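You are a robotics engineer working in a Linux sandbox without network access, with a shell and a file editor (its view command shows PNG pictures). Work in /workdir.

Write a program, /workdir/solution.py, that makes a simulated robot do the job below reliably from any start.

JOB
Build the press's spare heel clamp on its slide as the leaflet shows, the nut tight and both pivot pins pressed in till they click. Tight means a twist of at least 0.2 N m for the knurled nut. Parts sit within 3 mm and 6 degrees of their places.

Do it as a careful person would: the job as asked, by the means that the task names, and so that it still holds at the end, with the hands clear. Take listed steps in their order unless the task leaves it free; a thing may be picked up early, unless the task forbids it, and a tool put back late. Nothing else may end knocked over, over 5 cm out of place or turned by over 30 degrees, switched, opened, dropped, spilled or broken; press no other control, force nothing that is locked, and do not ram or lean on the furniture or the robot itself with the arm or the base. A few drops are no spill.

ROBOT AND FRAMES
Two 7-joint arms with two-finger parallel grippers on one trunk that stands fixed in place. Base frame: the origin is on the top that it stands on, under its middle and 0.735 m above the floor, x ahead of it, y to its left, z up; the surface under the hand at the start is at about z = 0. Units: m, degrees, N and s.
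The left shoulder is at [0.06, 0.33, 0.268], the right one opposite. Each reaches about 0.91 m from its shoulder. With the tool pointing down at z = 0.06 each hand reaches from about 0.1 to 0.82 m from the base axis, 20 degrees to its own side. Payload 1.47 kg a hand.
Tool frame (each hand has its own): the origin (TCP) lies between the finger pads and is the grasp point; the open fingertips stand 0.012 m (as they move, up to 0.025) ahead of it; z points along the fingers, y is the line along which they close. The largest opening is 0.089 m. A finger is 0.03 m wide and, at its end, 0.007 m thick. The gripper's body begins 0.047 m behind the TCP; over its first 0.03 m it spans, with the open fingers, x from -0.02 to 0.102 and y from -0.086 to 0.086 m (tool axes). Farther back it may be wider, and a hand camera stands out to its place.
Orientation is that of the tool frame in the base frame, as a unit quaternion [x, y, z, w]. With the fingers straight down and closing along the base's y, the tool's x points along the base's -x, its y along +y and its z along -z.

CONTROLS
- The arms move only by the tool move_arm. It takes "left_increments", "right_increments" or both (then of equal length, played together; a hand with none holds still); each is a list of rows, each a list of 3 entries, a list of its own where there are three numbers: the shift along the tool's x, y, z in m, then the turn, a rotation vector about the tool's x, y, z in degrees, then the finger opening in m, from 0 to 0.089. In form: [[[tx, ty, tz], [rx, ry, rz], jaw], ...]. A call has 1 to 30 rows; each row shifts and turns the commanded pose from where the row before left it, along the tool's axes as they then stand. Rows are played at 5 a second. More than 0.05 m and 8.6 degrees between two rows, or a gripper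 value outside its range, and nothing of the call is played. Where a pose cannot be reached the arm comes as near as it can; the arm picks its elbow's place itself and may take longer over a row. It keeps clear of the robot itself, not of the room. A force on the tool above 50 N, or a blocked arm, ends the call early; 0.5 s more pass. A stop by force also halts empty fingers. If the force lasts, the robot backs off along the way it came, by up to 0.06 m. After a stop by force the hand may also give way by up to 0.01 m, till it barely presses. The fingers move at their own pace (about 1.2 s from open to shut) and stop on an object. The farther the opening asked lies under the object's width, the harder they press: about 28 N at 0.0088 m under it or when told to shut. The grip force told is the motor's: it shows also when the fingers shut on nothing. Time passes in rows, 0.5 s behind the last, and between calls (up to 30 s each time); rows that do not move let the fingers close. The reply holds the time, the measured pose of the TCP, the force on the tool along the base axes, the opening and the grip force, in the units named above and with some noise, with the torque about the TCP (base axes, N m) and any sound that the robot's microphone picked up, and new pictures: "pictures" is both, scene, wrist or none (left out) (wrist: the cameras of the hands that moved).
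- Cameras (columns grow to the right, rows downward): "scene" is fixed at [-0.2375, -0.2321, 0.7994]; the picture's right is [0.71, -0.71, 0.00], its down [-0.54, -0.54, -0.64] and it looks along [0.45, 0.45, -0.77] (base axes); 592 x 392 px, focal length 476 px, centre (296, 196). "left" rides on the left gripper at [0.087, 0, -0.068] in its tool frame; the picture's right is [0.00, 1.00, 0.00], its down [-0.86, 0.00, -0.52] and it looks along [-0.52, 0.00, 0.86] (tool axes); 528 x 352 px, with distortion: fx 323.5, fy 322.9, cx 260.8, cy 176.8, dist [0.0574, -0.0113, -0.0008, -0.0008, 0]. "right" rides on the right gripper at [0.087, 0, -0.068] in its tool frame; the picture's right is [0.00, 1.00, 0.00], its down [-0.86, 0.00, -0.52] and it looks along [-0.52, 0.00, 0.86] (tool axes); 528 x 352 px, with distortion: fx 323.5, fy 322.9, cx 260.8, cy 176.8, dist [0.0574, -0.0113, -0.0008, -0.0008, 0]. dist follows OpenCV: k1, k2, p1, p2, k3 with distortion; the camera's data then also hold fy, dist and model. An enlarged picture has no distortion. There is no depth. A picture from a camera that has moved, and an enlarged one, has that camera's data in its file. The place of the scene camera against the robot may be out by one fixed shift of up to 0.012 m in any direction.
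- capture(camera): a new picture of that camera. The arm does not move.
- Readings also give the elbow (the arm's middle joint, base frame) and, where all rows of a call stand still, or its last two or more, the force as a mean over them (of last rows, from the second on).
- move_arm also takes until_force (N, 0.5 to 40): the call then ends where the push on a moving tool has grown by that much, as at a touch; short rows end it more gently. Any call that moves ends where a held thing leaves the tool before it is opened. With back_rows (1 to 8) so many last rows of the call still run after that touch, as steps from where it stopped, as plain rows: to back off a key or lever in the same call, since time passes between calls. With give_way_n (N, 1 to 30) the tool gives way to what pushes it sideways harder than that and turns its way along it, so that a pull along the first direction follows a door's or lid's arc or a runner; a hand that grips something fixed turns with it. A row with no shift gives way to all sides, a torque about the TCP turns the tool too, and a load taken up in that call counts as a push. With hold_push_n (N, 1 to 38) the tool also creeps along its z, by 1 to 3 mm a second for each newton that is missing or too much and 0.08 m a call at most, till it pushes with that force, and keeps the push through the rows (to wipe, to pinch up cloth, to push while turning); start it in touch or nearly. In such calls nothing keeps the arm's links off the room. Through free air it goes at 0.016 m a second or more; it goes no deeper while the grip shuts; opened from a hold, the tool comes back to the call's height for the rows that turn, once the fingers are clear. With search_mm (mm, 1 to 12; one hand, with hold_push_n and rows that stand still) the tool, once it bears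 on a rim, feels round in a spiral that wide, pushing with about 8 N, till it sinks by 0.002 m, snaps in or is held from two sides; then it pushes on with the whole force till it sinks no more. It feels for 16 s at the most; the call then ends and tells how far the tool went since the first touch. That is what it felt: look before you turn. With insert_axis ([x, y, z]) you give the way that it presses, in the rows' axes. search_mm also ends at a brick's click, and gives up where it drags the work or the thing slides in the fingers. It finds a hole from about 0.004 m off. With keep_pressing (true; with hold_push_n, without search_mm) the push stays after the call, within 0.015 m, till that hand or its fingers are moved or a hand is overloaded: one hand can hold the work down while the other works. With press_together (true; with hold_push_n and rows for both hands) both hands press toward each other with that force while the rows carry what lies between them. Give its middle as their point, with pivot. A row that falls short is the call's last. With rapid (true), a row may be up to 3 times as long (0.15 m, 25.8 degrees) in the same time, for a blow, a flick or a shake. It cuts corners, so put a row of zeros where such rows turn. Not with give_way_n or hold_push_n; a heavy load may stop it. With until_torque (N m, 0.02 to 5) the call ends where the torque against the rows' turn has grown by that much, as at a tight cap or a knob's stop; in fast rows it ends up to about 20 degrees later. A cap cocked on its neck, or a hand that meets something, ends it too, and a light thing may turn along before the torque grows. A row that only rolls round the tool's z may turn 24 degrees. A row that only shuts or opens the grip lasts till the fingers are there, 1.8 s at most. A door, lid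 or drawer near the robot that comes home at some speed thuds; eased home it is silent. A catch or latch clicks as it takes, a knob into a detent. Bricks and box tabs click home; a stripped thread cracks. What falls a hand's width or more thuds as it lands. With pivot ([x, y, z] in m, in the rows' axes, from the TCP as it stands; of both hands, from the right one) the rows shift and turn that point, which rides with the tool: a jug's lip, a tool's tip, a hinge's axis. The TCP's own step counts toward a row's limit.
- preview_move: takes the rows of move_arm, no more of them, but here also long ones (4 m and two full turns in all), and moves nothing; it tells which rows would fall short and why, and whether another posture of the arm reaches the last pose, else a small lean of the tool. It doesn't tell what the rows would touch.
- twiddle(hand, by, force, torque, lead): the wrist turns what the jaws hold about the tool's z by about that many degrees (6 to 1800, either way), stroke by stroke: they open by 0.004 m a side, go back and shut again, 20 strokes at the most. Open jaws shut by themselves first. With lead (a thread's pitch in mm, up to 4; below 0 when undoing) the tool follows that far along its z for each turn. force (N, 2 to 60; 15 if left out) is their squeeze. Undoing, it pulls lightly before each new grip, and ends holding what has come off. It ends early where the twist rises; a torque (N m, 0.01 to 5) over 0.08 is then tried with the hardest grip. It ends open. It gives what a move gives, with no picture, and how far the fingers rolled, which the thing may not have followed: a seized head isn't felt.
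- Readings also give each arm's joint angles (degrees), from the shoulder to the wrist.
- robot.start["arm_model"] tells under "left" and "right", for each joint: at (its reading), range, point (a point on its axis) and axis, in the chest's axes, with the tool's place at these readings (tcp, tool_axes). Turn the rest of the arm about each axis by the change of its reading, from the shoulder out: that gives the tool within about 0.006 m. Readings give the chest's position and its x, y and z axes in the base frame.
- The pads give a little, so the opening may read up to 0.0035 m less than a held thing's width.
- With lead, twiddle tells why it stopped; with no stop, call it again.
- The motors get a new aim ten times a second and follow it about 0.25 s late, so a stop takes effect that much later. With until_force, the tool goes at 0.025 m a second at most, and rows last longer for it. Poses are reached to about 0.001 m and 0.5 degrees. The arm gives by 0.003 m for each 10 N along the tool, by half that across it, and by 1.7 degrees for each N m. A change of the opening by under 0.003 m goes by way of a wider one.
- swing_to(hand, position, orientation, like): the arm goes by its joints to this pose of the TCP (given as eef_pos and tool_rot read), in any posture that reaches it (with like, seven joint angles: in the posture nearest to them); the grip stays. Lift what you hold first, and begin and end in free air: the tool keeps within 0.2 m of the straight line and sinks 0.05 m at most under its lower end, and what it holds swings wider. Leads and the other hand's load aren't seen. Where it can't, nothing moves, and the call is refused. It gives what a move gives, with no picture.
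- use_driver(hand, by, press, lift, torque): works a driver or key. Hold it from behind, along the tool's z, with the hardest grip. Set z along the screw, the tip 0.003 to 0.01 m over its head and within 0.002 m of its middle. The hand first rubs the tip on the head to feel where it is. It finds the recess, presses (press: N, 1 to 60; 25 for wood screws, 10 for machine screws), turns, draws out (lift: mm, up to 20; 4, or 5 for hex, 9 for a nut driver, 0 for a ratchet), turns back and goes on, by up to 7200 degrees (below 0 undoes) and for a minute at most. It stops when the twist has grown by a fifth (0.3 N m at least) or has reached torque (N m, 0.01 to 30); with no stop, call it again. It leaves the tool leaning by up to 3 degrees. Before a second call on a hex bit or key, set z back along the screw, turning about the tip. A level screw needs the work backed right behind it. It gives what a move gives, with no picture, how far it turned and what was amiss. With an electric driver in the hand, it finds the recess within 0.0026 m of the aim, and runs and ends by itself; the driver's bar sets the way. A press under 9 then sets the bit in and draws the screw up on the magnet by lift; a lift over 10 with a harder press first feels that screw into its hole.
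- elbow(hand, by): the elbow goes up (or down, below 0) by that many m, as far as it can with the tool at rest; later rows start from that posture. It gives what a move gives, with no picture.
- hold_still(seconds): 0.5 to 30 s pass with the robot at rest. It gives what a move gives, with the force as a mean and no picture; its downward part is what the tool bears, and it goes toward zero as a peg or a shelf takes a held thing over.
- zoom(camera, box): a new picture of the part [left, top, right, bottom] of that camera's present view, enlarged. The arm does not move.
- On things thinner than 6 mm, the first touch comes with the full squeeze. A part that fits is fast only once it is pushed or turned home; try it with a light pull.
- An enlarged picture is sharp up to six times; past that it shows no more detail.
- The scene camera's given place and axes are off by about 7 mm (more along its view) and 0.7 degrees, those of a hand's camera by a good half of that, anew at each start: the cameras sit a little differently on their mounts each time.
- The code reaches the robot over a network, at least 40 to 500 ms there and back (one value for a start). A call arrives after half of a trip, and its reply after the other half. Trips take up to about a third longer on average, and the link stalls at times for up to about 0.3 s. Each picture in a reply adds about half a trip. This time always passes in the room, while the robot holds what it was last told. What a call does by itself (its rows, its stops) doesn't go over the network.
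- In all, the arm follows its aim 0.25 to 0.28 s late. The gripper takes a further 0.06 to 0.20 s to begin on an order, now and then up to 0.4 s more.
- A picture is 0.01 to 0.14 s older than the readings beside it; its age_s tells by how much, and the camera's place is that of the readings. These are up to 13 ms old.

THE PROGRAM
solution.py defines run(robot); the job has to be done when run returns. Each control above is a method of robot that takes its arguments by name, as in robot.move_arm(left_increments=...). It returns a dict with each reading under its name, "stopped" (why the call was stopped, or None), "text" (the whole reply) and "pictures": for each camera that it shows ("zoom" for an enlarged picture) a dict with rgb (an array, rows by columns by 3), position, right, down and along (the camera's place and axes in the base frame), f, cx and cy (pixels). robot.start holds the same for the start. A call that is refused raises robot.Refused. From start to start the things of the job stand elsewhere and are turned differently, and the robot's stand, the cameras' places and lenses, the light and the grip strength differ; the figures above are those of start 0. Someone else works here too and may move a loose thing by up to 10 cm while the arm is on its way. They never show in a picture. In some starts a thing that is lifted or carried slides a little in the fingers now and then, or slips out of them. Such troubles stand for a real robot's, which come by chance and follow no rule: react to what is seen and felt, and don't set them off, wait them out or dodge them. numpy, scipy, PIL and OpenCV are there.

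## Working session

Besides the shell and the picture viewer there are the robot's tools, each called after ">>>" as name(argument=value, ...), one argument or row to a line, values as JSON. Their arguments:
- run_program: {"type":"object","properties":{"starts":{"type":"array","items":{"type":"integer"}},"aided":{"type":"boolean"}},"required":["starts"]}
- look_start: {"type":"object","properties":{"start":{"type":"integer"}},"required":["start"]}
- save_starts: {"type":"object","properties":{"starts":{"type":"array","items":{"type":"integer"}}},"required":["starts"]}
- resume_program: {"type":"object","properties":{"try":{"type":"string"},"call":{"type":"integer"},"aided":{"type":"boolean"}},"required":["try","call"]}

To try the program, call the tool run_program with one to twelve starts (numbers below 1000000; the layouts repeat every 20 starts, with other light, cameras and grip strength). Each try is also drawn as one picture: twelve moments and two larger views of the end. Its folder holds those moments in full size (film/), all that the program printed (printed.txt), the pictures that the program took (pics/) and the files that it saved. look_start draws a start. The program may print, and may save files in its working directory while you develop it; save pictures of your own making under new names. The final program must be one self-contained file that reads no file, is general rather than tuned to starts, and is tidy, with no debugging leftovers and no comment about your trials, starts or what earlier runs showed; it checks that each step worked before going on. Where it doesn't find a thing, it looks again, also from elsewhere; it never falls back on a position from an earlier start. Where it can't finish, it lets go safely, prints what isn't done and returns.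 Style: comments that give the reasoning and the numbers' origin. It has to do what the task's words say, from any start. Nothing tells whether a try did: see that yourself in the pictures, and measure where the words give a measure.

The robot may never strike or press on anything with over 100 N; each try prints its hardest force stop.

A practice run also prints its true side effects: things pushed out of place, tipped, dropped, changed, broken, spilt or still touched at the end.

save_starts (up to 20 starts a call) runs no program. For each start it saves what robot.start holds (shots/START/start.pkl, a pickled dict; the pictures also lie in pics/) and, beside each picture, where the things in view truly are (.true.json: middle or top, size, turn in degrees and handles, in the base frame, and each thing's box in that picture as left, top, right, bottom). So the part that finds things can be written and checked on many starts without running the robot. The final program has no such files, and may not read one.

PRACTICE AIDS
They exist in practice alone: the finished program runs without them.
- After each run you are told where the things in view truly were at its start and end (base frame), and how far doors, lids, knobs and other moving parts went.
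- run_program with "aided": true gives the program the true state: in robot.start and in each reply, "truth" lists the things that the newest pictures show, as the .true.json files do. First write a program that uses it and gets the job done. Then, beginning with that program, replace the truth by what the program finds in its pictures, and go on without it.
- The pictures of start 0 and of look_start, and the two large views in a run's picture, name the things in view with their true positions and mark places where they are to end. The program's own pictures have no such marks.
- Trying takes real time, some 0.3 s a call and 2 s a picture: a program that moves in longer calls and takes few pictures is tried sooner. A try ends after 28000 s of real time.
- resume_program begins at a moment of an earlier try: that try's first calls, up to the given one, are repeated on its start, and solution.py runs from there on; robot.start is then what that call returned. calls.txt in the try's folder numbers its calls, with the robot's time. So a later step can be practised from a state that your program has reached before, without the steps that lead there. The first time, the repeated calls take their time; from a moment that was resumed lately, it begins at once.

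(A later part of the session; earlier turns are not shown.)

```bash
cd /workdir && cat src/i_assembly.py src/y_run.py src/z_dev.py
```

```text
GAPE = 14    # the jaws open this much wider than a part on the way to it
LET_GO = 7   # and this much to let go of it among the fitted parts
BACKED_OFF = flat(z=-70)  # from here the hand camera has the grasp in the middle of its picture
STROKE = 18  # either way; at 23 a finger's corner would meet the band
TIGHT = 0.23  # N m: the 0.2 asked for, plus twice the noise of the wrist's sensor


class Assembly(Finder):
    """Fetches the parts and fits them."""

    def __init__(self, robot):
        super().__init__(robot)
        self.failed = []       # tool poses at which the fingers did not get to the present part
        self.last_seen = None  # where to begin the search for it after a setback

    # -- planning

    def seat_of(self, part):
        """The part's pose when it is home. The pins and the bar follow the play that the arms have taken up."""
        red, green = (self.place_of(arm) for arm in self.parts if arm.name.endswith("arm"))
        seat = self.slide @ part.seat
        if part.solid is PIVOT_PIN:
            seat[:2, 3] = (seat[:2, 3] + (red if part.seat[1, 3] > 0 else green)[:2, 3]) / 2
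        if part.solid is TIE_BAR:
            a, b = carry(red, (88, -6, 0)), carry(green, (88, 6, 0))
            seat = flat(*(a + b)[:2] / 2, seat[2, 3], np.degrees(np.arctan2(*(a - b)[1::-1])))
        return seat

    def tool_poses(self, hand, part, T, hold, opening):
        """(cost, tool pose), cheapest first, with the part at T or turned by its symmetry and the tool at `hold` on it."""
        poses = []
        for spin in range(0, 360, part.symmetry or 15):
            tool = T @ flat(yaw=spin) @ hold
            if hand.strain(tool) < np.inf:
                poses.append((hand.strain(tool) + 10 * abs(tool[2, 1]), tool))  # the jaws should close level
        roomy = ((cost, self.bench.clearance(tool, opening, but=[part.name]), tool) for cost, tool in cheapest_first(poses))
        return cheapest_first(itertools.islice(((cost + 4 / room, tool) for cost, room, tool in roomy if room), 6))

    def can_visit(self, hand, stops, strict):
        """Can the hand get to each (pose above, pose below) in turn?"""
        joints, corners = hand.joints, [hand.aim]
        for above, below in stops:
            way, joints = self.route(hand, joints, corners[-1], above, strict)
            if way is None or self.follow(hand, joints, hand.sweep(above, below), strict, gripper=False) is None:
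                return False
            corners += way + [below, above]
        return hand.reaches(corners[1:-1])

    def choose(self, choices):
        """The cheapest of the (cost, hand, stops, ...) that can be carried out."""
        choices = cheapest_first(choices)
        for hand in dict.fromkeys(choice[1] for choice in choices):
            self.take_turn(hand)
            self.raise_elbow(hand)
            own = [choice for choice in choices if choice[1] is hand][:40]
            both_ways = ((choice[0] + 2 * (not strict), strict, choice) for choice in own for strict in (True, False))
            for _, strict, choice in cheapest_first(both_ways):
                if self.can_visit(hand, choice[2], strict):
                    print('  choose', hand.side, round(choice[0], 2), round(choices[0][0], 2), strict, [hand.polar(s[1]).round() for s in choice[2]])  #D
                    return choice[1:]
        _dump(self)  #D
        raise Setback("neither hand can get there")

    def hover(self, part, tool):
        """From the tool's pose at the part's seat, its pose with the part just clear of its stud or hole."""
        return pose(self.slide[:3, :3] @ part.wide_berth + (0, 0, part.depth + 10)) @ tool

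    def plan(self, part):
        """The hand, its pose for taking the part, and the grasp, such that it can also seat the part."""
        choices = []
        for hand, grasp in itertools.product(self.hands, part.grasps):
            picks = self.tool_poses(hand, part, self.place_of(part), grasp.tool, grasp.width + GAPE)
            seat = flat(z=grasp.short) @ self.seat_of(part)
            puts = self.tool_poses(hand, part, seat, grasp.tool, grasp.width + LET_GO) if picks else []
            for (pick_cost, pick), (put_cost, put) in itertools.product(picks[:4], puts[:3]):
                cost = pick_cost + put_cost + grasp.cost + abs(hand.polar(pick)[3] - hand.polar(put)[3]) / 400
                cost += 0.5 * hand.parked + sum(3 for T in self.failed if norm(turn_of(inv(T) @ pick)) < 25)
                choices.append((cost, hand, [(pick @ BACKED_OFF, pick), (self.hover(part, put), put)], grasp))
        hand, stops, grasp = self.choose(choices)
        return hand, stops[0][1], grasp

    # -- taking a part

    def approach(self, part):
        """Brings an open hand over the part and has a close look. Returns the plan, made to fit what it sees."""
        for _ in range(5):
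            hand, pick, grasp = self.plan(part)
            if hand.mount_error is None:
                self.calibrate(hand)
                print('  cal', hand.side, xyy(self.slide), hand.mount_error[:3, 3], turn_of(hand.mount_error))  #D
                continue
            before, hand.jaw = self.place_of(part), grasp.width + GAPE
            self.travel(hand, pick @ BACKED_OFF)
            if not self.sight(part, hand.look(part.box(before, 20))) and not self.sight(part, hand.look()):
                raise Setback("it is not where it was")
            pick = part.offset(before, self.place_of(part)) @ pick
            if part.is_near(before, self.place_of(part), 12, 8) and self.bench.clearance(pick, hand.jaw, but=[part.name]):
                return hand, pick, grasp
        raise Setback("it does not stay put")

    def pick(self, part):
        """Shuts a hand on the part. Returns the hand and the grasp."""
        hand, pick, grasp = self.approach(part)
        hand.line(pick @ flat(z=-35), 12)
        if hand.line(pick, 4, until_force=6) and (inv(pick) @ hand.T)[2, 3] < -3:
            self.failed.append(pick)
            trouble = "the fingers met something on the way to it"
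        else:
            hand.grip(0)
            hand.held = inv(hand.T) @ pick @ inv(grasp.tool)
            hand.held[1, 3] = inv(grasp.tool)[1, 3]  # the jaws centre the part
            print('  grip', _NOW[0], hand.width.round(1), hand.reply[hand.side + '_finger_force'], 'miss', (inv(pick) @ hand.T)[:3, 3], hand.force)  #D
            if abs(hand.width - grasp.width) < 3.5:
                return hand, grasp
            trouble = "the fingers did not shut on it"
        hand.grip(grasp.width + GAPE)
        hand.line(pick @ BACKED_OFF, 12)
        raise Setback(trouble)

    def see_held(self, hand, part):
        """Looks how the part lies in the jaws now. Returns whether it has slid much."""
        expected, pads = hand.T @ hand.held, hand.T @ flat(z=18)
        view = hand.look(part.box(expected, 12))
        score, T = refine(part.solid, expected, view, IN_JAWS, pads)
        if score < 0.75:
            print('  held first', round(score, 2))  #D
            slid = [pads @ pose((x, 0, z), (0, turn, 0)) @ inv(pads) @ expected
                    for x, z, turn in itertools.product((0, -7, 7, -14, 14), (0, 7), (0, -12, 12, -24, 24))]
            fits = [fit(part.solid, start, [view], (5, 4, 3, 2, 1), IN_JAWS, pads) for start in slid]
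            rough = max(fits, key=lambda fitted: support(part.solid, fitted, view))
            score, T = best_first([(score, T), refine(part.solid, rough, view, IN_JAWS, pads)])[0]
        print('  held', view.k, round(score, 2), (inv(pads) @ T @ inv(expected) @ pads)[:3, 3], turn_of(inv(pads) @ T @ inv(expected) @ pads), hand.width.round(1)); _mark(view, part.name, T)  #D
        if score < 0.5:
            raise Setback("it does not lie in the fingers as it should")
        hand.held = inv(hand.T) @ T
        return not part.is_near(expected, T, 4, 3)

    # -- seating it

    def bring(self, hand, part, grasp):
        """Carries the part to just above its seat. Returns its pose at the seat, turned as suits the hand."""
        seat = flat(z=grasp.short) @ self.seat_of(part)
        poses = self.tool_poses(hand, part, seat, inv(hand.held), grasp.width + LET_GO)
        poses = cheapest_first((cost + norm(turn_of(inv(hand.aim) @ T)) / 100, flat(z=-grasp.short) @ T) for cost, T in poses)
        for strict, (_, home) in itertools.product((True, False), poses):
            if self.try_travel(hand, self.hover(part, home), strict, carry(hand.held, part.solid.points[::3])):
                return home @ hand.held
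        _dump(self, held=hand.held)  #D
        raise Setback("there is no free way to its seat")

    def insert(self, hand, part, grasp):
        """Lowers the part onto its stud or into its hole, feeling for the way in if it lands on the rim."""
        rest = max(part.proud, grasp.short)
        for spiral in (3, 3, 4, 4, 5):
            seat = self.bring(hand, part, grasp)
            if self.see_held(hand, part):
                continue
            home = seat @ inv(hand.held)
            if not hand.line(flat(z=part.depth + 3) @ home, 3, until_force=5):
                hand.line(flat(z=rest - 2) @ home, 1.5, until_force=5)
            print('  down', hand.T[:3, 3] - home[:3, 3], hand.force)  #D
            if rest + 2.5 < hand.T[2, 3] - home[2, 3] < part.depth + 3:
                hand.play([hand.aim] * 3, hold_push_n=10, search_mm=spiral, insert_axis=(-hand.aim[2, :3]).tolist())
                print('  search', hand.T[:3, 3] - home[:3, 3], hand.force, short(hand.reply)[40:])  #D
            if hand.T[2, 3] - home[2, 3] < rest + 2.5:
                return
            hand.rise(home[2, 3] + part.depth + 10 - hand.aim[2, 3], 3)
        raise Setback("it does not go onto its seat")

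    def let_go(self, hand, width):
        hand.grip(width + LET_GO)
        hand.line(hand.aim @ flat(z=-20), 5)
        hand.line(hand.aim @ flat(z=-50), 15)

    def check(self, hand, part):
        """Makes sure by a picture that the part is at its seat. Returns how high it stands above it."""
        seat = self.slide @ part.seat
        view, others = hand.look(part.box(seat, 15)), self.bench.around(part.name, seat)
        # One picture cannot tell a shift from a rise: parts on a bolt's axis are free in height, the others sideways.
        freedom = (0.4, 0.4, 6, 0.5, 0.5, 1) if part.proud else (4, 4, 0.1, 0.1, 0.1, 4)
        score, T = best_first(refine(part.solid, flat(z=z) @ seat, view, freedom, others=others) for z in {0, part.proud})[0]
        miss = inv(seat) @ T
        print('  check', view.k, part.name, round(score, 2), xyy(miss)); _mark(view, part.name, T)  #D
        if score < 0.55 or norm(miss[:2, 3]) > 3 or (part.symmetry and abs(yaw_of(miss)) > 5):
            raise Setback("it does not sit in its place")
        self.bench.things[part.name] = (part.solid, T)
        return miss[2, 3]

    def put_on(self, part):
        """One attempt at fetching the part and setting it on its seat."""
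        hand, grasp = self.pick(part)
        _, origin = self.bench.things.pop(part.name)
        try:
            hand.rise(12 - part.solid.bounds[0][2], 5)
            self.insert(hand, part, grasp)
        except (Setback, self.robot.Refused):
            with contextlib.suppress(Setback):
                hand.grip(0)
            if hand.width > 3:
                self.put_back(hand, part, origin)
            raise
        finally:
            self.last_seen = hand.T[:3, 3]
        self.let_go(hand, grasp.width)
        self.check(hand, part)

    def put_back(self, hand, part, origin):
        """Sets the held part down where it came from or, if there is no way there, on whatever lies below."""
        tool = origin @ inv(hand.held)
        with contextlib.suppress(Setback):
            self.travel(hand, flat(z=30 - part.solid.bounds[0][2]) @ tool, carry(hand.held, part.solid.points[::3]))
        with contextlib.suppress(Setback):
            hand.rise(tool[2, 3] - 2 - hand.aim[2, 3], 2, until_force=4)
            if part.is_pin and tilt_of(origin) < 10 and hand.T[2, 3] > tool[2, 3] + 10:
                hand.play([hand.aim] * 3, hold_push_n=8, search_mm=4, insert_axis=(-hand.aim[2, :3]).tolist())
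        self.let_go(hand, hand.width)

    # -- the nut and the pivot pins

    def tighten(self, part):
        """Runs the nut down and tightens it. The band's wall leaves the fingers room for short strokes only.

        The pads are long enough to stay at one height while the nut sinks between them."""
        seat, grasp, choices = self.seat_of(part), part.grasps[0], []
        for hand, spin in itertools.product(self.hands, (0, 180)):
            tool = seat @ flat(yaw=spin) @ grasp.tool
            cost = max(hand.strain(tool @ flat(yaw=angle)) for angle in (-STROKE, 0, STROKE)) + 2 * hand.parked
            if cost < np.inf:
                choices.append((cost, hand, [(flat(z=40) @ tool, tool)]))
        hand, [(above, middle)] = self.choose(choices)
        opened = hand.jaw = grasp.width + LET_GO
        self.travel(hand, above)
        if hand.line(middle, 3, until_force=6):
            hand.line(above, 8)
            raise Setback("the fingers met something on the way to it")
        quick, slow = ([middle @ flat(yaw=angle) for angle in np.linspace(-STROKE, STROKE, rows)] for rows in (3, 16))
        tight = False
        for strokes in [64] + [8] * 8:  # a stroke takes it down by a tenth of the 1.25 pitch, and it has 8 to go
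            for _ in range(strokes // 4):  # with a light grip, about 10 N, which slips harmlessly once the nut is down
                hand.play(quick[:1] + (quick + quick[::-1]) * 4, [opened] + ([23] * 3 + [opened] * 3) * 4)
            hand.grip(0)
            hand.play(slow[1:], until_torque=0.4)  # the hardest grip slips at about this twist; the stop guards the thread
            hand.grip(opened)
            hand.line(quick[0], 5)
            tight = hand.holds_twist(2 * STROKE, TIGHT)
            print('  tight', tight, _NOW[0], hand.reply['stopped'], hand.reply['fingers rolled'], hand.T[:3, 3] - middle[:3, 3])  #D
            hand.line(middle if tight else quick[0], 5)
            if tight:
                break
        self.let_go(hand, grasp.width)
        if self.check(hand, part) > 0.6 * part.proud or not tight:
            raise Setback("it does not run down and get tight")

    def press(self, part):
        """Presses a pivot pin with the shut fingertips, no harder than it takes to click."""
        head, choices = self.seat_of(part) @ flat(z=part.solid.bounds[1][2]), []
        for hand, pitch in itertools.product(self.hands, (0, -10, 10, -20, 20)):
            # A pitched fingertip bears with its lower corner.
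            hold = downward() @ pose(turn=(0, pitch, 0)) @ flat(12 * np.sign(pitch), 0, -fingertip(0))
            for cost, tool in self.tool_poses(hand, part, head, hold, 0)[:3]:
                choices.append((cost + abs(pitch) / 5 + 2 * hand.parked, hand, [(flat(z=part.proud + 15) @ tool, tool)]))
        hand, [(above, home)] = self.choose(choices)
        hand.jaw, clicks = 0, hand.clicks
        self.travel(hand, above)
        hand.grip(0)
        for force in (12, 19, 26):  # a stop overshoots by up to 20 N, so this stays under the robot's own limit of 50
            if not hand.line(flat(z=part.proud + 4) @ home, 2, until_force=6):
                hand.line(flat(z=-12) @ home, 0.7, until_force=force)
            print('  press', force, hand.T[:3, 3] - home[:3, 3], hand.force, short(hand.reply)[:40])  #D
            hand.line(above, 4)
            if hand.clicks > clicks:
                break
        hand.jaw = 30
        hand.line(hand.aim @ flat(z=-40), 15)
        self.check(hand, part)
        if hand.clicks == clicks:
            raise Setback("it does not click")

    # -- the whole job

    def fit_part(self, part):
        """One step of the leaflet, tried again after setbacks."""
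        if self.bench.touches(carry(self.seat_of(part), part.solid.points), only=["left base", "right base"]):
            raise Stuck(f"the robot's own base stands where the {part.name} has to go")
        self.failed, self.last_seen, on_seat = [], None, False
        clicks = sum(hand.clicks for hand in self.hands)
        for _ in range(7):
            try:
                if not on_seat and (self.last_seen is not None or self.place_of(part) is None):
                    self.locate(part, self.last_seen)
                    on_seat = part.is_near(self.place_of(part), flat(z=part.proud) @ self.seat_of(part), 2.5, 4)
                if not on_seat:
                    self.last_seen = self.place_of(part)[:3, 3]
                    self.put_on(part)
                    on_seat = True
                if part.solid is NUT:
                    self.tighten(part)
                if part.solid is PIVOT_PIN and sum(hand.clicks for hand in self.hands) == clicks:
                    self.press(part)
                return
            except (Setback, self.robot.Refused) as trouble:
                print(f"{part.name}: {trouble}")
                print('SETBACK', _NOW[0], self.last_seen)  #D
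        raise Stuck(f"the {part.name} could not be fitted")

    def inspect(self):
        """A last look over the whole clamp, from a second side where needed. Returns the parts not seen in place."""
        doubtful = list(self.parts)
        hands = [hand for hand in self.hands if hand.mount_error is not None]
        for twist in (None, 70, -70):
            if doubtful:
                hand, _ = self.look_at(carry(self.slide, (20, 0, 30)), 290, hands, 0 if twist is None else 15, twist)
            for part in list(doubtful):
                with contextlib.suppress(Setback):
                    self.check(hand, part)
                    doubtful.remove(part)
        return doubtful

    def stand_clear(self):
        for hand in self.hands:
            with contextlib.suppress(Setback, self.robot.Refused):
                if self.slide is not None and not hand.parked:
                    self.park(hand)
def run(robot):
    job = Assembly(robot)
    to_do = list(job.parts)
    try:
        job.survey()
        to_do = _steps(job, to_do)  #D
        while to_do:
            print('==', to_do[0].name, _NOW[0]); _dump(job, step=to_do[0].name, n=robot._n)  #D
            job.fit_part(to_do[0])
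            to_do.pop(0)
        print('== end', _NOW[0])  #D
        to_do = job.inspect()
    except (Setback, Stuck, robot.Refused) as trouble:
        print(f"Stopped: {trouble}.")
    job.stand_clear()
    print(f"Not done: {', '.join(part.name for part in to_do)}." if to_do else "The heel clamp is built.")
import pickle as _pk, traceback as _tb
np.set_printoptions(suppress=True,linewidth=200,precision=1)
def xyy(T): return f'({T[0,3]:.1f},{T[1,3]:.1f},{T[2,3]:.1f},{yaw_of(T):.1f}'+(f',tilt{tilt_of(T):.0f})' if tilt_of(T)>2 else ')')
def short(r):
    return ' | '.join(l.split('; the commanded')[0] for l in r['text'].split('\n') if not any(l.startswith(k) for k in ('left', 'right', 'chest', 't:')))
_LOG=[]; _STATES=[]; _NOW=[0]
_look=Hand.look
def _look2(self,at=None):
    v=_look(self,at); v.k=len(_LOG)
    _LOG.append(dict(side=self.side,who=[f.name for f in _tb.extract_stack()[-4:-1]],pic=dict(rgb=cv2.imencode('.png',v.rgb)[1],f=v.f,cx=v.centre[0],cy=v.centre[1],position=v.stated[:3,3]/1000,right=v.stated[:3,0],down=v.stated[:3,1],along=v.stated[:3,2]),mount=self.mount_error,tool=self.T,width=self.width,t=_NOW[0],items=[]))
    return v
Hand.look=_look2
def _mark(view,name,T):
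    if hasattr(view,'k') and T is not None: _LOG[view.k]['items'].append((name,T))
def _dump(w,**kw):
    _STATES.append(dict(t=_NOW[0],slide=w.slide,things={n:T for n,(s,T) in w.bench.things.items()},hands=[{k:getattr(h,k) for k in ('T','aim','joints','jaw','width','parked','mount_error')} for h in w.hands],**kw)); print('  STATE',len(_STATES)-1)
class _Spy:
    def __init__(s,r): s._r=r; s._f=open('trace.txt','w'); s._n=0
    def __getattr__(s,k):
        a=getattr(s._r,k)
        if k in('start','Refused'): return a
        def call(**kw):
            s._n+=1; who='<'.join(f.name for f in _tb.extract_stack()[-2:-5:-1])
            try: r=a(**kw)
            except s._r.Refused as e:
                s._f.write(f'{s._n} {k} {who} REFUSED {e}\n'); raise
            _NOW[0]=r.get('t',_NOW[0])
            side='left' if 'left_increments' in kw or 'left' in (kw.get('hand'),kw.get('camera')) else 'right'
            o={x:y for x,y in kw.items() if 'incr' not in x and x not in('hand','camera','box','insert_axis')}
            if side+'_eef_pos' in r and k!='zoom':
                s._f.write(f"{s._n} t{r['t']} {side[0]} {who} {o or ''} p{1000*np.array(r[side+'_eef_pos'])} F{r[side+'_wrist_force']} M{r[side+'_moment']} w{1000*r[side+'_width']:.1f} q{np.array(r[side+'_joint angles']).round().astype(int)} {short(r)}\n")
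                if 'heard' in r['text'] or 'left the tool' in r['text']: print('  SOUND',s._n,r['t'],who,1000*np.array(r[side+'_eef_pos']),short(r)[:150])
            else: s._f.write(f"{s._n} {k} {side[0]} {who} {r['text'][:300] if k!='zoom' and 'every row is in reach' not in r['text'] else len(_LOG)}\n")
            s._f.flush(); return r
        return call
ONLY=None; DROP={}
def _steps(job,to_do):
    if ONLY: job.inspect=lambda:[]
    return [p for p in to_do if ONLY is None or p.name in ONLY]
_insert=Assembly.insert
def _insert2(self,hand,part,grasp):
    if DROP.get(part.name):
        s=DROP[part.name].pop(0); goal=hand.aim.copy(); goal[:2,3]+=s*(self.seat_of(part)[:2,3]-goal[:2,3]); goal[2,3]=max(goal[2,3],95-part.solid.bounds[0][2])
        self.travel(hand,goal,carry(hand.held,part.solid.points[::3])); hand.grip(grasp.width+10); raise Setback('dropped on purpose')
    return _insert(self,hand,part,grasp)
Assembly.insert=_insert2
#CONFIG
_run=run
def run(robot):
    import sys,io
    out=sys.stdout; sys.stdout=open('dbg.txt','w')
    try: _run(_Spy(robot))
    except Exception:
        _tb.print_exc(file=sys.stdout); out.write('CRASH '+_tb.format_exc()[-100:])
    finally:
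        sys.stdout.close(); sys.stdout=out; _pk.dump(_LOG,open('log.pkl','wb')); _pk.dump(_STATES,open('states.pkl','wb'))
```

```bash
cd /workdir && cat ed.py dev.py why.py sm.sh lint.py; ls runs | tail -20; ls runs/026_start1
```

```text
def sub(f,a,b):
    p='/workdir/src/'+f; s=open(p).read(); assert s.count(a)==1,(f,s.count(a),a[:60]); open(p,'w').write(s.replace(a,b))
def between(f,a,z,b):
    """replace from the start of a up to (not including) z; z=None means to the end"""
    p='/workdir/src/'+f; s=open(p).read(); assert s.count(a)==1,(f,s.count(a),a[:60]); i=s.index(a); j=len(s) if z is None else s.index(z,i+1); open(p,'w').write(s[:i]+b+s[j:])
import pickle,json,time,glob,sys
from types import SimpleNamespace
for f in sorted(glob.glob('/workdir/src/[a-y]_*.py')): exec(compile(open(f).read(),f,'exec'))
from sheet import sheet
np.set_printoptions(suppress=True,linewidth=200,precision=2)
def xyy(T): return f'({T[0,3]:.1f},{T[1,3]:.1f},{T[2,3]:.1f},{yaw_of(T):.1f})'
def overlay(view,items,im=None):
    im=view.rgb[...,::-1].copy() if im is None else im
    for S,T in items:
        f=match_edges(S,T,view,.6)
        if f is None: continue
        for p,g in zip(f.pixels,(f.contrast>0)&(abs(f.offsets)<max(.8,.35*f.scale))): cv2.circle(im,tuple(((p-.5)*16).astype(int)),14,(0,255,0) if g else (255,0,255),-1,cv2.LINE_AA,4)
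    return im
def truth(i):
    T={}
    for c in ('scene','left','right'):
        for t in json.load(open(f'/workdir/shots/{i%20}/pics/000_{c}.true.json'))['things']: T[(t['name'],tuple(t['centre']))]=t
    return list(T.values())
def load(run,start=''):
    L=pickle.load(open(glob.glob(f'/workdir/runs/{run:03d}_start{start if start!="" else "*"}/log.pkl')[0],'rb')); V=[]
    for l in L:
        l['pic']['rgb']=cv2.imdecode(l['pic']['rgb'],1); v=View(l['pic'],None if l['mount'] is None or np.allclose(l['mount'],np.eye(4)) else l['mount'],l['tool'],l['width']); v.l=l; V.append(v)
    return V
SOL={p.name:p.solid for p in clamp_parts()}; SOL['slide']=SLIDE; SOL['pin block']=PIN_BLOCK
def show(run,start,ks=None,cols=3,scale=1,out='/workdir/pics/a.png',plain=False):
    V=load(run,start); ims=[]
    for k in (range(len(V)) if ks is None else ks):
        v=V[k]; im=overlay(v,[] if plain else [(SOL[n],T) for n,T in v.l.get('items',[])])
        cv2.putText(im,f"{k%len(V)} {v.l['who'][-1]} t{v.l['t']:.0f}",(4,14),0,.5,(255,255,0),1); ims.append(im)
    sheet(ims,cols,out,scale=scale)
def index(run,start): print(' '.join(f"{k}:{v.l['who'][-1]}@{v.l['t']:.0f}" for k,v in enumerate(load(run,start))))
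def crop(v,S,T,at,h,k=None):
    p=v.project(np.array(at,float)); s=v.scale(np.array(at,float)); r=h*s; k=176/r
    M=np.array([[k,0,264-k*p[0]+.5*k-.5],[0,k,176-k*p[1]+.5*k-.5]]); im=cv2.warpAffine(v.rgb[...,::-1],M,(528,352),flags=cv2.INTER_CUBIC); im=np.clip(im*1.5,0,255).astype(np.uint8)
    pts,_=S.edges(carry(inv(T),v.eye))
    for q in v.project(carry(T,pts)): cv2.circle(im,tuple((((q-p)*k+(264,176)-.5)*16).astype(int)),12,(0,255,0),-1,cv2.LINE_AA,4)
    return im
def _mark(*a): pass
def _dump(*a,**k): pass
_NOW=[0]
def state(run,start,k=0):
    s=pickle.load(open(f'/workdir/runs/{run:03d}_start{start}/states.pkl','rb'))[k]
    w=Assembly(SimpleNamespace(start=pickle.load(open(f'/workdir/shots/{start%20}/start.pkl','rb'))))
    w.slide=s['slide']; S=dict(SOL,leaflet=LEAFLET,wall=BACK_WALL,**{p.name:p.solid for p in w.parts})
    for n,T in s['things'].items():
        if n in S: w.bench.things[n]=(S[n],T)
    for h,d in zip(w.hands,s['hands']): h.__dict__.update(d)
    return w,s
from dev import *
def why(run,s,k=None,n=4):
    S=pickle.load(open(f'runs/{run:03d}_start{s}/states.pkl','rb'))
    if k is None: k=next(i for i,x in enumerate(S) if len(x)==4)
    name=[x['step'] for x in S[:k+1] if 'step' in x][-1]
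    w,d=state(run,s,k); part=next(p for p in w.parts if p.name==name)
    print('##',s,k,name,xyy(w.place_of(part)),[(h.side,h.parked,h.polar(h.aim).round()[:4],h.joints.round()) for h in w.hands])
    for h in w.hands:
        rows=[]
        for i,g in enumerate(part.grasps):
            a=w.tool_poses(h,part,w.place_of(part),g.tool,g.width+GAPE); b=w.tool_poses(h,part,flat(z=g.short)@w.seat_of(part),g.tool,g.width+LET_GO)
            rows.append((i,a,b,g))
        print(h.side,' '.join(f'{i}:{len(a)}/{len(b)}' for i,a,b,g in rows))
        ch=cheapest_first((x[0]+y[0]+g.cost,i,x[1],y[1]) for i,a,b,g in rows for x in a[:4] for y in b[:3])
        for c,i,pick,put in ch[:n]:
            q,T,res=h.joints,h.aim,[]
            for above,below in ((pick@BACKED_OFF,pick),(w.hover(part,put),put)):
                way,q=w.route(h,q,T,above,False)
                if way is None: res.append('no route'); break
                res.append('ok' if w.follow(h,q,h.sweep(above,below),False,gripper=False) is not None else 'no descent'); T=above
            print('  ',round(c,1),i,h.polar(pick).round(),h.polar(put).round(),res)
    return w,part
if __name__=='__main__':
    for s in sys.argv[2:]: why(int(sys.argv[1]),int(s),n=2)
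#!/bin/bash
# sm.sh RUN : short summary per start
for d in /workdir/runs/$(printf %03d $1)_start*; do echo "## $(basename $d): $(grep '^==' $d/dbg.txt | tail -1)"; grep -v '^  \|^==\|^leaflet\|^SETB\|^$\|^Traceback\|^During' $d/dbg.txt | uniq -c | cut -c6-150; grep -A1 '^  File' $d/dbg.txt | tail -2 | cut -c1-150; done
import ast,builtins,symtable,re,sys
src=open('/workdir/solution.py').read(); top=symtable.symtable(src,'s','exec')
defined={s.get_name() for s in top.get_symbols() if s.is_assigned() or s.is_imported()}|set(dir(builtins))
def walk(t):
    for s in t.get_symbols():
        if s.is_global() and s.is_referenced() and s.get_name() not in defined: print('undefined',s.get_name(),'in',t.get_name())
    for c in t.get_children(): walk(c)
walk(top)
for n in ast.walk(ast.parse(src)):
    if isinstance(n,(ast.FunctionDef,ast.ClassDef)) and len(re.findall(r'\b'+n.name+r'\b',src))<2 and not n.name.startswith('__'): print('unused',n.name)
for s in top.get_symbols():
    if len(re.findall(r'\b'+s.get_name()+r'\b',src))<2: print('unused',s.get_name())
print('long lines',[(i+1,len(l)) for i,l in enumerate(src.split('\n')) if len(l)>125], 'lines',src.count('\n'))
017_start4
018_start0
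018_start13
018_start4
018_start7
019_start7
020_start7
021_start7
022_start13
023_start13
024_start13
025_start13
026_start1
026_start11
026_start12
026_start15
026_start6
026_start7
026_start8
026_start9
calls.txt
dbg.txt
film
film.png
log.pkl
pics
printed.txt
solution.py
states.pkl
trace.txt
```

```bash
cd /workdir && cat runs/026_start12/dbg.txt | cut -c1-220 | head -150
```

```text
leaflet 0.96 (515.9,183.5,4.7,-8.7,tilt3)
  sight 0 height ring 0.97 (260.0,-18.6,0.0,-26.1)
  sight 0 last pin 0.72 (107.5,-5.5,28.0,109.0)
  sight 0 knurled nut 0.76 (236.0,-87.4,0.0,3.9)
  sight 0 red arm 0.95 (235.9,320.6,0.0,-11.8)
  sight 0 red arm's pivot pin 0.89 (89.6,43.6,28.0,117.3)
  sight 0 green arm's pivot pin 0.61 (126.5,-53.4,28.0,110.8)
  sight 0 tie bar 0.76 (122.4,0.0,0.0,111.0)
  sight 1 heel band 0.89 (384.5,476.4,0.0,-5.5)
  sight 1 red arm 0.81 (234.3,327.2,0.0,-12.1)
  sight 1 green arm 0.78 (215.2,388.0,0.0,-2.5)
  sight 2 height ring 0.96 (261.9,-14.6,0.0,-11.8)
  sight 2 last pin 0.71 (112.6,0.1,28.0,114.6)
  sight 2 knurled nut 0.69 (237.7,-80.8,0.0,-1.1)
  sight 2 red arm's pivot pin 0.89 (95.7,47.7,28.0,124.9)
  sight 2 green arm's pivot pin 0.91 (130.6,-47.5,28.0,117.0)
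  sight 2 tie bar 0.71 (125.8,3.9,0.0,110.4)
== height ring 23.1
  STATE 0
  choose left 0.93 0.93 True [array([-60., 399.,  27.,   3.,   0.,   0.]), array([-51., 256.,  45.,   6.,  -0.,  -0.])]
  cal left (220.5,135.2,0.0,0.0) [ 1.2 -0.3 -9. ] [-0.3 -0.1 -0.7]
  choose left 0.92 0.92 True [array([-60., 399.,  27.,   3.,   0.,   0.]), array([-51., 252.,  45.,   6.,   0.,   0.])]
  sight 8 height ring 0.98 (260.5,-14.5,0.0,-11.6)
  grip 62.5 35.3 24.3 miss [ 0.8  1.2 -0.3] [0.1 0.7 0.1]
  held 9 1.0 [ 0.6 -0.5 -0.4] [ 0.  -0.3  0.2] 35.3
  down [ 0.2 -0.1  0.3] [0.  0.3 0.1]
  check 10 height ring 0.97 (0.2,-0.0,0.1,-0.4)
== last pin 75.5
  STATE 1
  choose left 1.27 1.27 True [array([-81., 334.,  67.,  76.,   0.,   0.]), array([-51., 252.,  69.,   6.,   0.,   0.])]
  sight 11 last pin 0.8 (108.6,-0.5,28.0,120.1)
  grip 84.5 10.0 23.9 miss [-0.6  0.3 -0.2] [ 0.5 -0.7 -0.5]
  held 12 0.79 [-0.9 -0.   1.6] [ 0.1  0.6 -0. ] 10.0
  down [-1.4 -0.1 -1.5] [-0.7 -0.3  1. ]
  check 13 last pin 0.88 (-0.1,0.0,-0.0,-0.1)
== heel band 100.5
  STATE 2
  choose left 1.66 1.66 True [array([ 29., 338.,  43., -95.,   0.,   0.]), array([-42., 268.,  61., -18.,   0.,   0.])]
  sight 14 heel band 0.94 (384.7,477.1,0.0,-4.9)
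  grip 110.5 14.4 24.3 miss [0.5 0.2 0.1] [-0.8  0.6 -0.4]
  held 15 0.91 [ 0.6 -0.5  0. ] [ 0.5  0.  -0.7] 14.4
  down [-0.2  0.2 11.5] [-0.1 -1.5 -3.4]
  search [-0.9  0.2 -1.3] [-1.8 -1.5  7.5] : [-0.0018, 0.0003, -0.0013]
  check 16 heel band 0.93 (-0.7,0.2,0.0,-0.0)
== knurled nut 145.6
  STATE 3
  choose left 1.44 1.44 True [array([-67., 448.,  29.,   5.,   0.,   0.]), array([-40., 303.,  57.,  40.,   0.,   0.])]
  sight 17 knurled nut 0.97 (237.0,-83.1,0.0,-4.6)
  grip 155.0 26.9 24.0 miss [ 0.6 -0.7  0.9] [ 0.  -0.2  0.2]
  held 18 0.97 [ 1.  -0.2 -1. ] [-0.1 -0.   0.2] 26.9
  down [0.4 0.1 8.4] [0.3 0.1 0.2]
  check 19 knurled nut 0.95 (0.5,-0.1,8.0,-0.0)
  choose left 0.15 0.15 True [array([-40., 303.,  57.,  40.,   0.,   0.])]
  tight False 339.5 None 36.0 [ 0.5 -0.6  0.4]
  tight True 383.3 the twist at the wrist rose to the torque asked for 10.0 [0.9 0.  0.6]
  check 20 knurled nut 0.95 (0.5,0.2,0.1,-0.0)
== red arm 387.9
  STATE 4
  choose left 2.44 2.44 True [array([ -3., 209.,  29., -12.,   2.,  10.]), array([-31., 252.,  47.,  27.,  -5.,   9.])]
  sight 21 red arm 0.94 (235.8,325.0,0.0,-11.7)
  grip 396.3 23.8 24.3 miss [ 0.6 -1.   0.4] [-0.8 -0.9  0.5]
  held 22 0.98 [ 0.3 -0.3 -0.4] [-0.   0.2 -0.5] 23.8
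  down [ 0.7 -0.3  0.4] [-0.2 -1.1 -3.4]
  check 23 red arm 0.96 (0.5,-0.4,-0.0,-0.0)
== green arm 410.4
  STATE 5
  choose left 2.59 2.59 True [array([ 17., 200.,  29., -16.,   3.,  10.]), array([-50., 339.,  47.,  54.,  -8.,   6.])]
  sight 24 green arm 0.88 (214.6,386.2,0.0,-2.0)
  grip 418.4 24.0 23.5 miss [-0.6  0.2 -1.3] [ 0.6  0.6 -0.3]
  held 25 0.95 [-0.9  0.5  1.9] [-0.3  2.7  0.9] 23.1
  down [ 0.1 -0.4  0.3] [-0.4  0.  -2.9]
  check 26 green arm 0.79 (-0.1,-0.7,-0.1,-0.3)
== red arm's pivot pin 434.6
  STATE 6
  choose left 2.88 2.88 True [array([-83., 285.,  54., 133.,   0.,   0.]), array([-35., 221.,  56., -55.,   0.,   0.])]
  sight 27 red arm's pivot pin 0.95 (90.1,48.1,28.0,122.1)
  choose left 2.16 2.16 True [array([-84., 283.,  54., 116.,   0.,   0.]), array([-35., 221.,  56., -55.,   0.,   0.])]
  sight 28 red arm's pivot pin 0.96 (90.0,48.1,28.0,122.9)
  grip 448.2 17.6 23.9 miss [0.1 1.3 0.8] [ 0.3 -0.8  1.7]
  held 29 0.91 [-0.  -0.   0.1] [ 1.1  0.2 -0.3] 17.6
  down [0.2 0.5 8.1] [ 0.8 -0.6 -1.8]
  SOUND 191 465.0 play<insert<_insert2 [240.4 203.4  55.4] the left tool went since the first touch: [-0.0006, -0.0004, -0.007] | heard: snap | stopped in row 3 (left hand): it sank and bears again, or is held
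  search [-0.3  0.   0. ] [ 0.1 -0.4  0.4] : [-0.0006, -0.0004, -0.007] | heard: snap | stopped in row 3 (left hand): it sank and bears again, or is held from two sides
  check 30 red arm's pivot pin 0.96 (-0.1,-0.4,-0.2,-0.0)
== green arm's pivot pin 469.4
  STATE 7
  choose left 1.07 1.07 True [array([-79., 384.,  54.,  16.,   0.,   0.]), array([-56., 319.,  56., -19.,   0.,   0.])]
  sight 31 green arm's pivot pin 0.93 (127.5,-47.5,28.0,119.1)
  grip 480.0 17.8 23.9 miss [ 0.1 -0.6 -0.5] [-0.8 -0.6  0. ]
  held 32 0.87 [ 1.3 -0.2  0.7] [-1.2 -2.7 -1. ] 17.8
  down [0.4 0.  8.1] [ 0.8  0.3 -0.3]
  SOUND 209 500.0 play<insert<_insert2 [239.4  70.7  57.1] the left tool went since the first touch: [-0.0015, 0.003, -0.0081] | heard: snap | stopped in row 3 (left hand): it sank and bears again, or is held 
  search [-0.2  1.9 -0.1] [-0.3 -1.4  0.1] : [-0.0015, 0.003, -0.0081] | heard: snap | stopped in row 3 (left hand): it sank and bears again, or is held from two sides
  check 33 green arm's pivot pin 0.93 (0.3,-0.2,1.7,-0.0)
== tie bar 504.0
  STATE 8
  STATE 9
tie bar: neither hand can get there
SETBACK 504.0 [125.8   3.9   0. ]
  cands 34 [(0.91, '(335.6,-71.5,-0.1,102.1)')]
  examine 35 tie bar 0.94 (335.6,-71.5,-0.1,102.1) (335.3,-71.8,-0.6,102.2)
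  STATE 10
  choose left 5.12 5.12 True [array([-55., 466.,  29., -23.,  -3., -10.]), array([-33., 320.,  59., -57.,  -8.,  -5.])]
  sight 37 tie bar 0.95 (335.1,-71.5,-0.6,102.2)
  grip 523.6 19.9 23.7 miss [-0.1  0.7 -1.3] [-0.4  0.3  0.1]
  held 38 0.94 [ 1.4 -0.1  1.3] [ 0.  -6.2 -0.2] 19.9
  held 39 0.98 [-0.2 -0.1 -0. ] [ 0.  -0.2  0.1] 19.9
  down [ 0.4 -1.2  0.6] [-0.2 -0.6 -0.7]
  check 40 tie bar 0.99 (-1.5,-1.2,0.0,-0.2)
== end 540.4
  check 42 height ring 1.0 (0.1,0.4,0.0,-0.8)
  check 43 last pin 0.89 (0.0,-0.1,-0.0,-0.2)
  check 44 heel band 1.0 (-0.7,0.6,0.0,0.0)
  check 45 knurled nut 0.93 (-0.0,0.1,1.2,-0.0)
  check 46 red arm 0.92 (0.5,0.0,-0.0,-0.1)
  check 47 green arm 0.95 (0.4,0.1,-0.1,-0.6)
  check 48 red arm's pivot pin 1.0 (0.2,0.1,-0.7,-0.0)
  check 49 green arm's pivot pin 1.0 (0.2,-0.3,-0.8,-0.0)
  check 50 tie bar 0.91 (-1.3,-1.4,0.0,-0.2)
The heel clamp is built.
```

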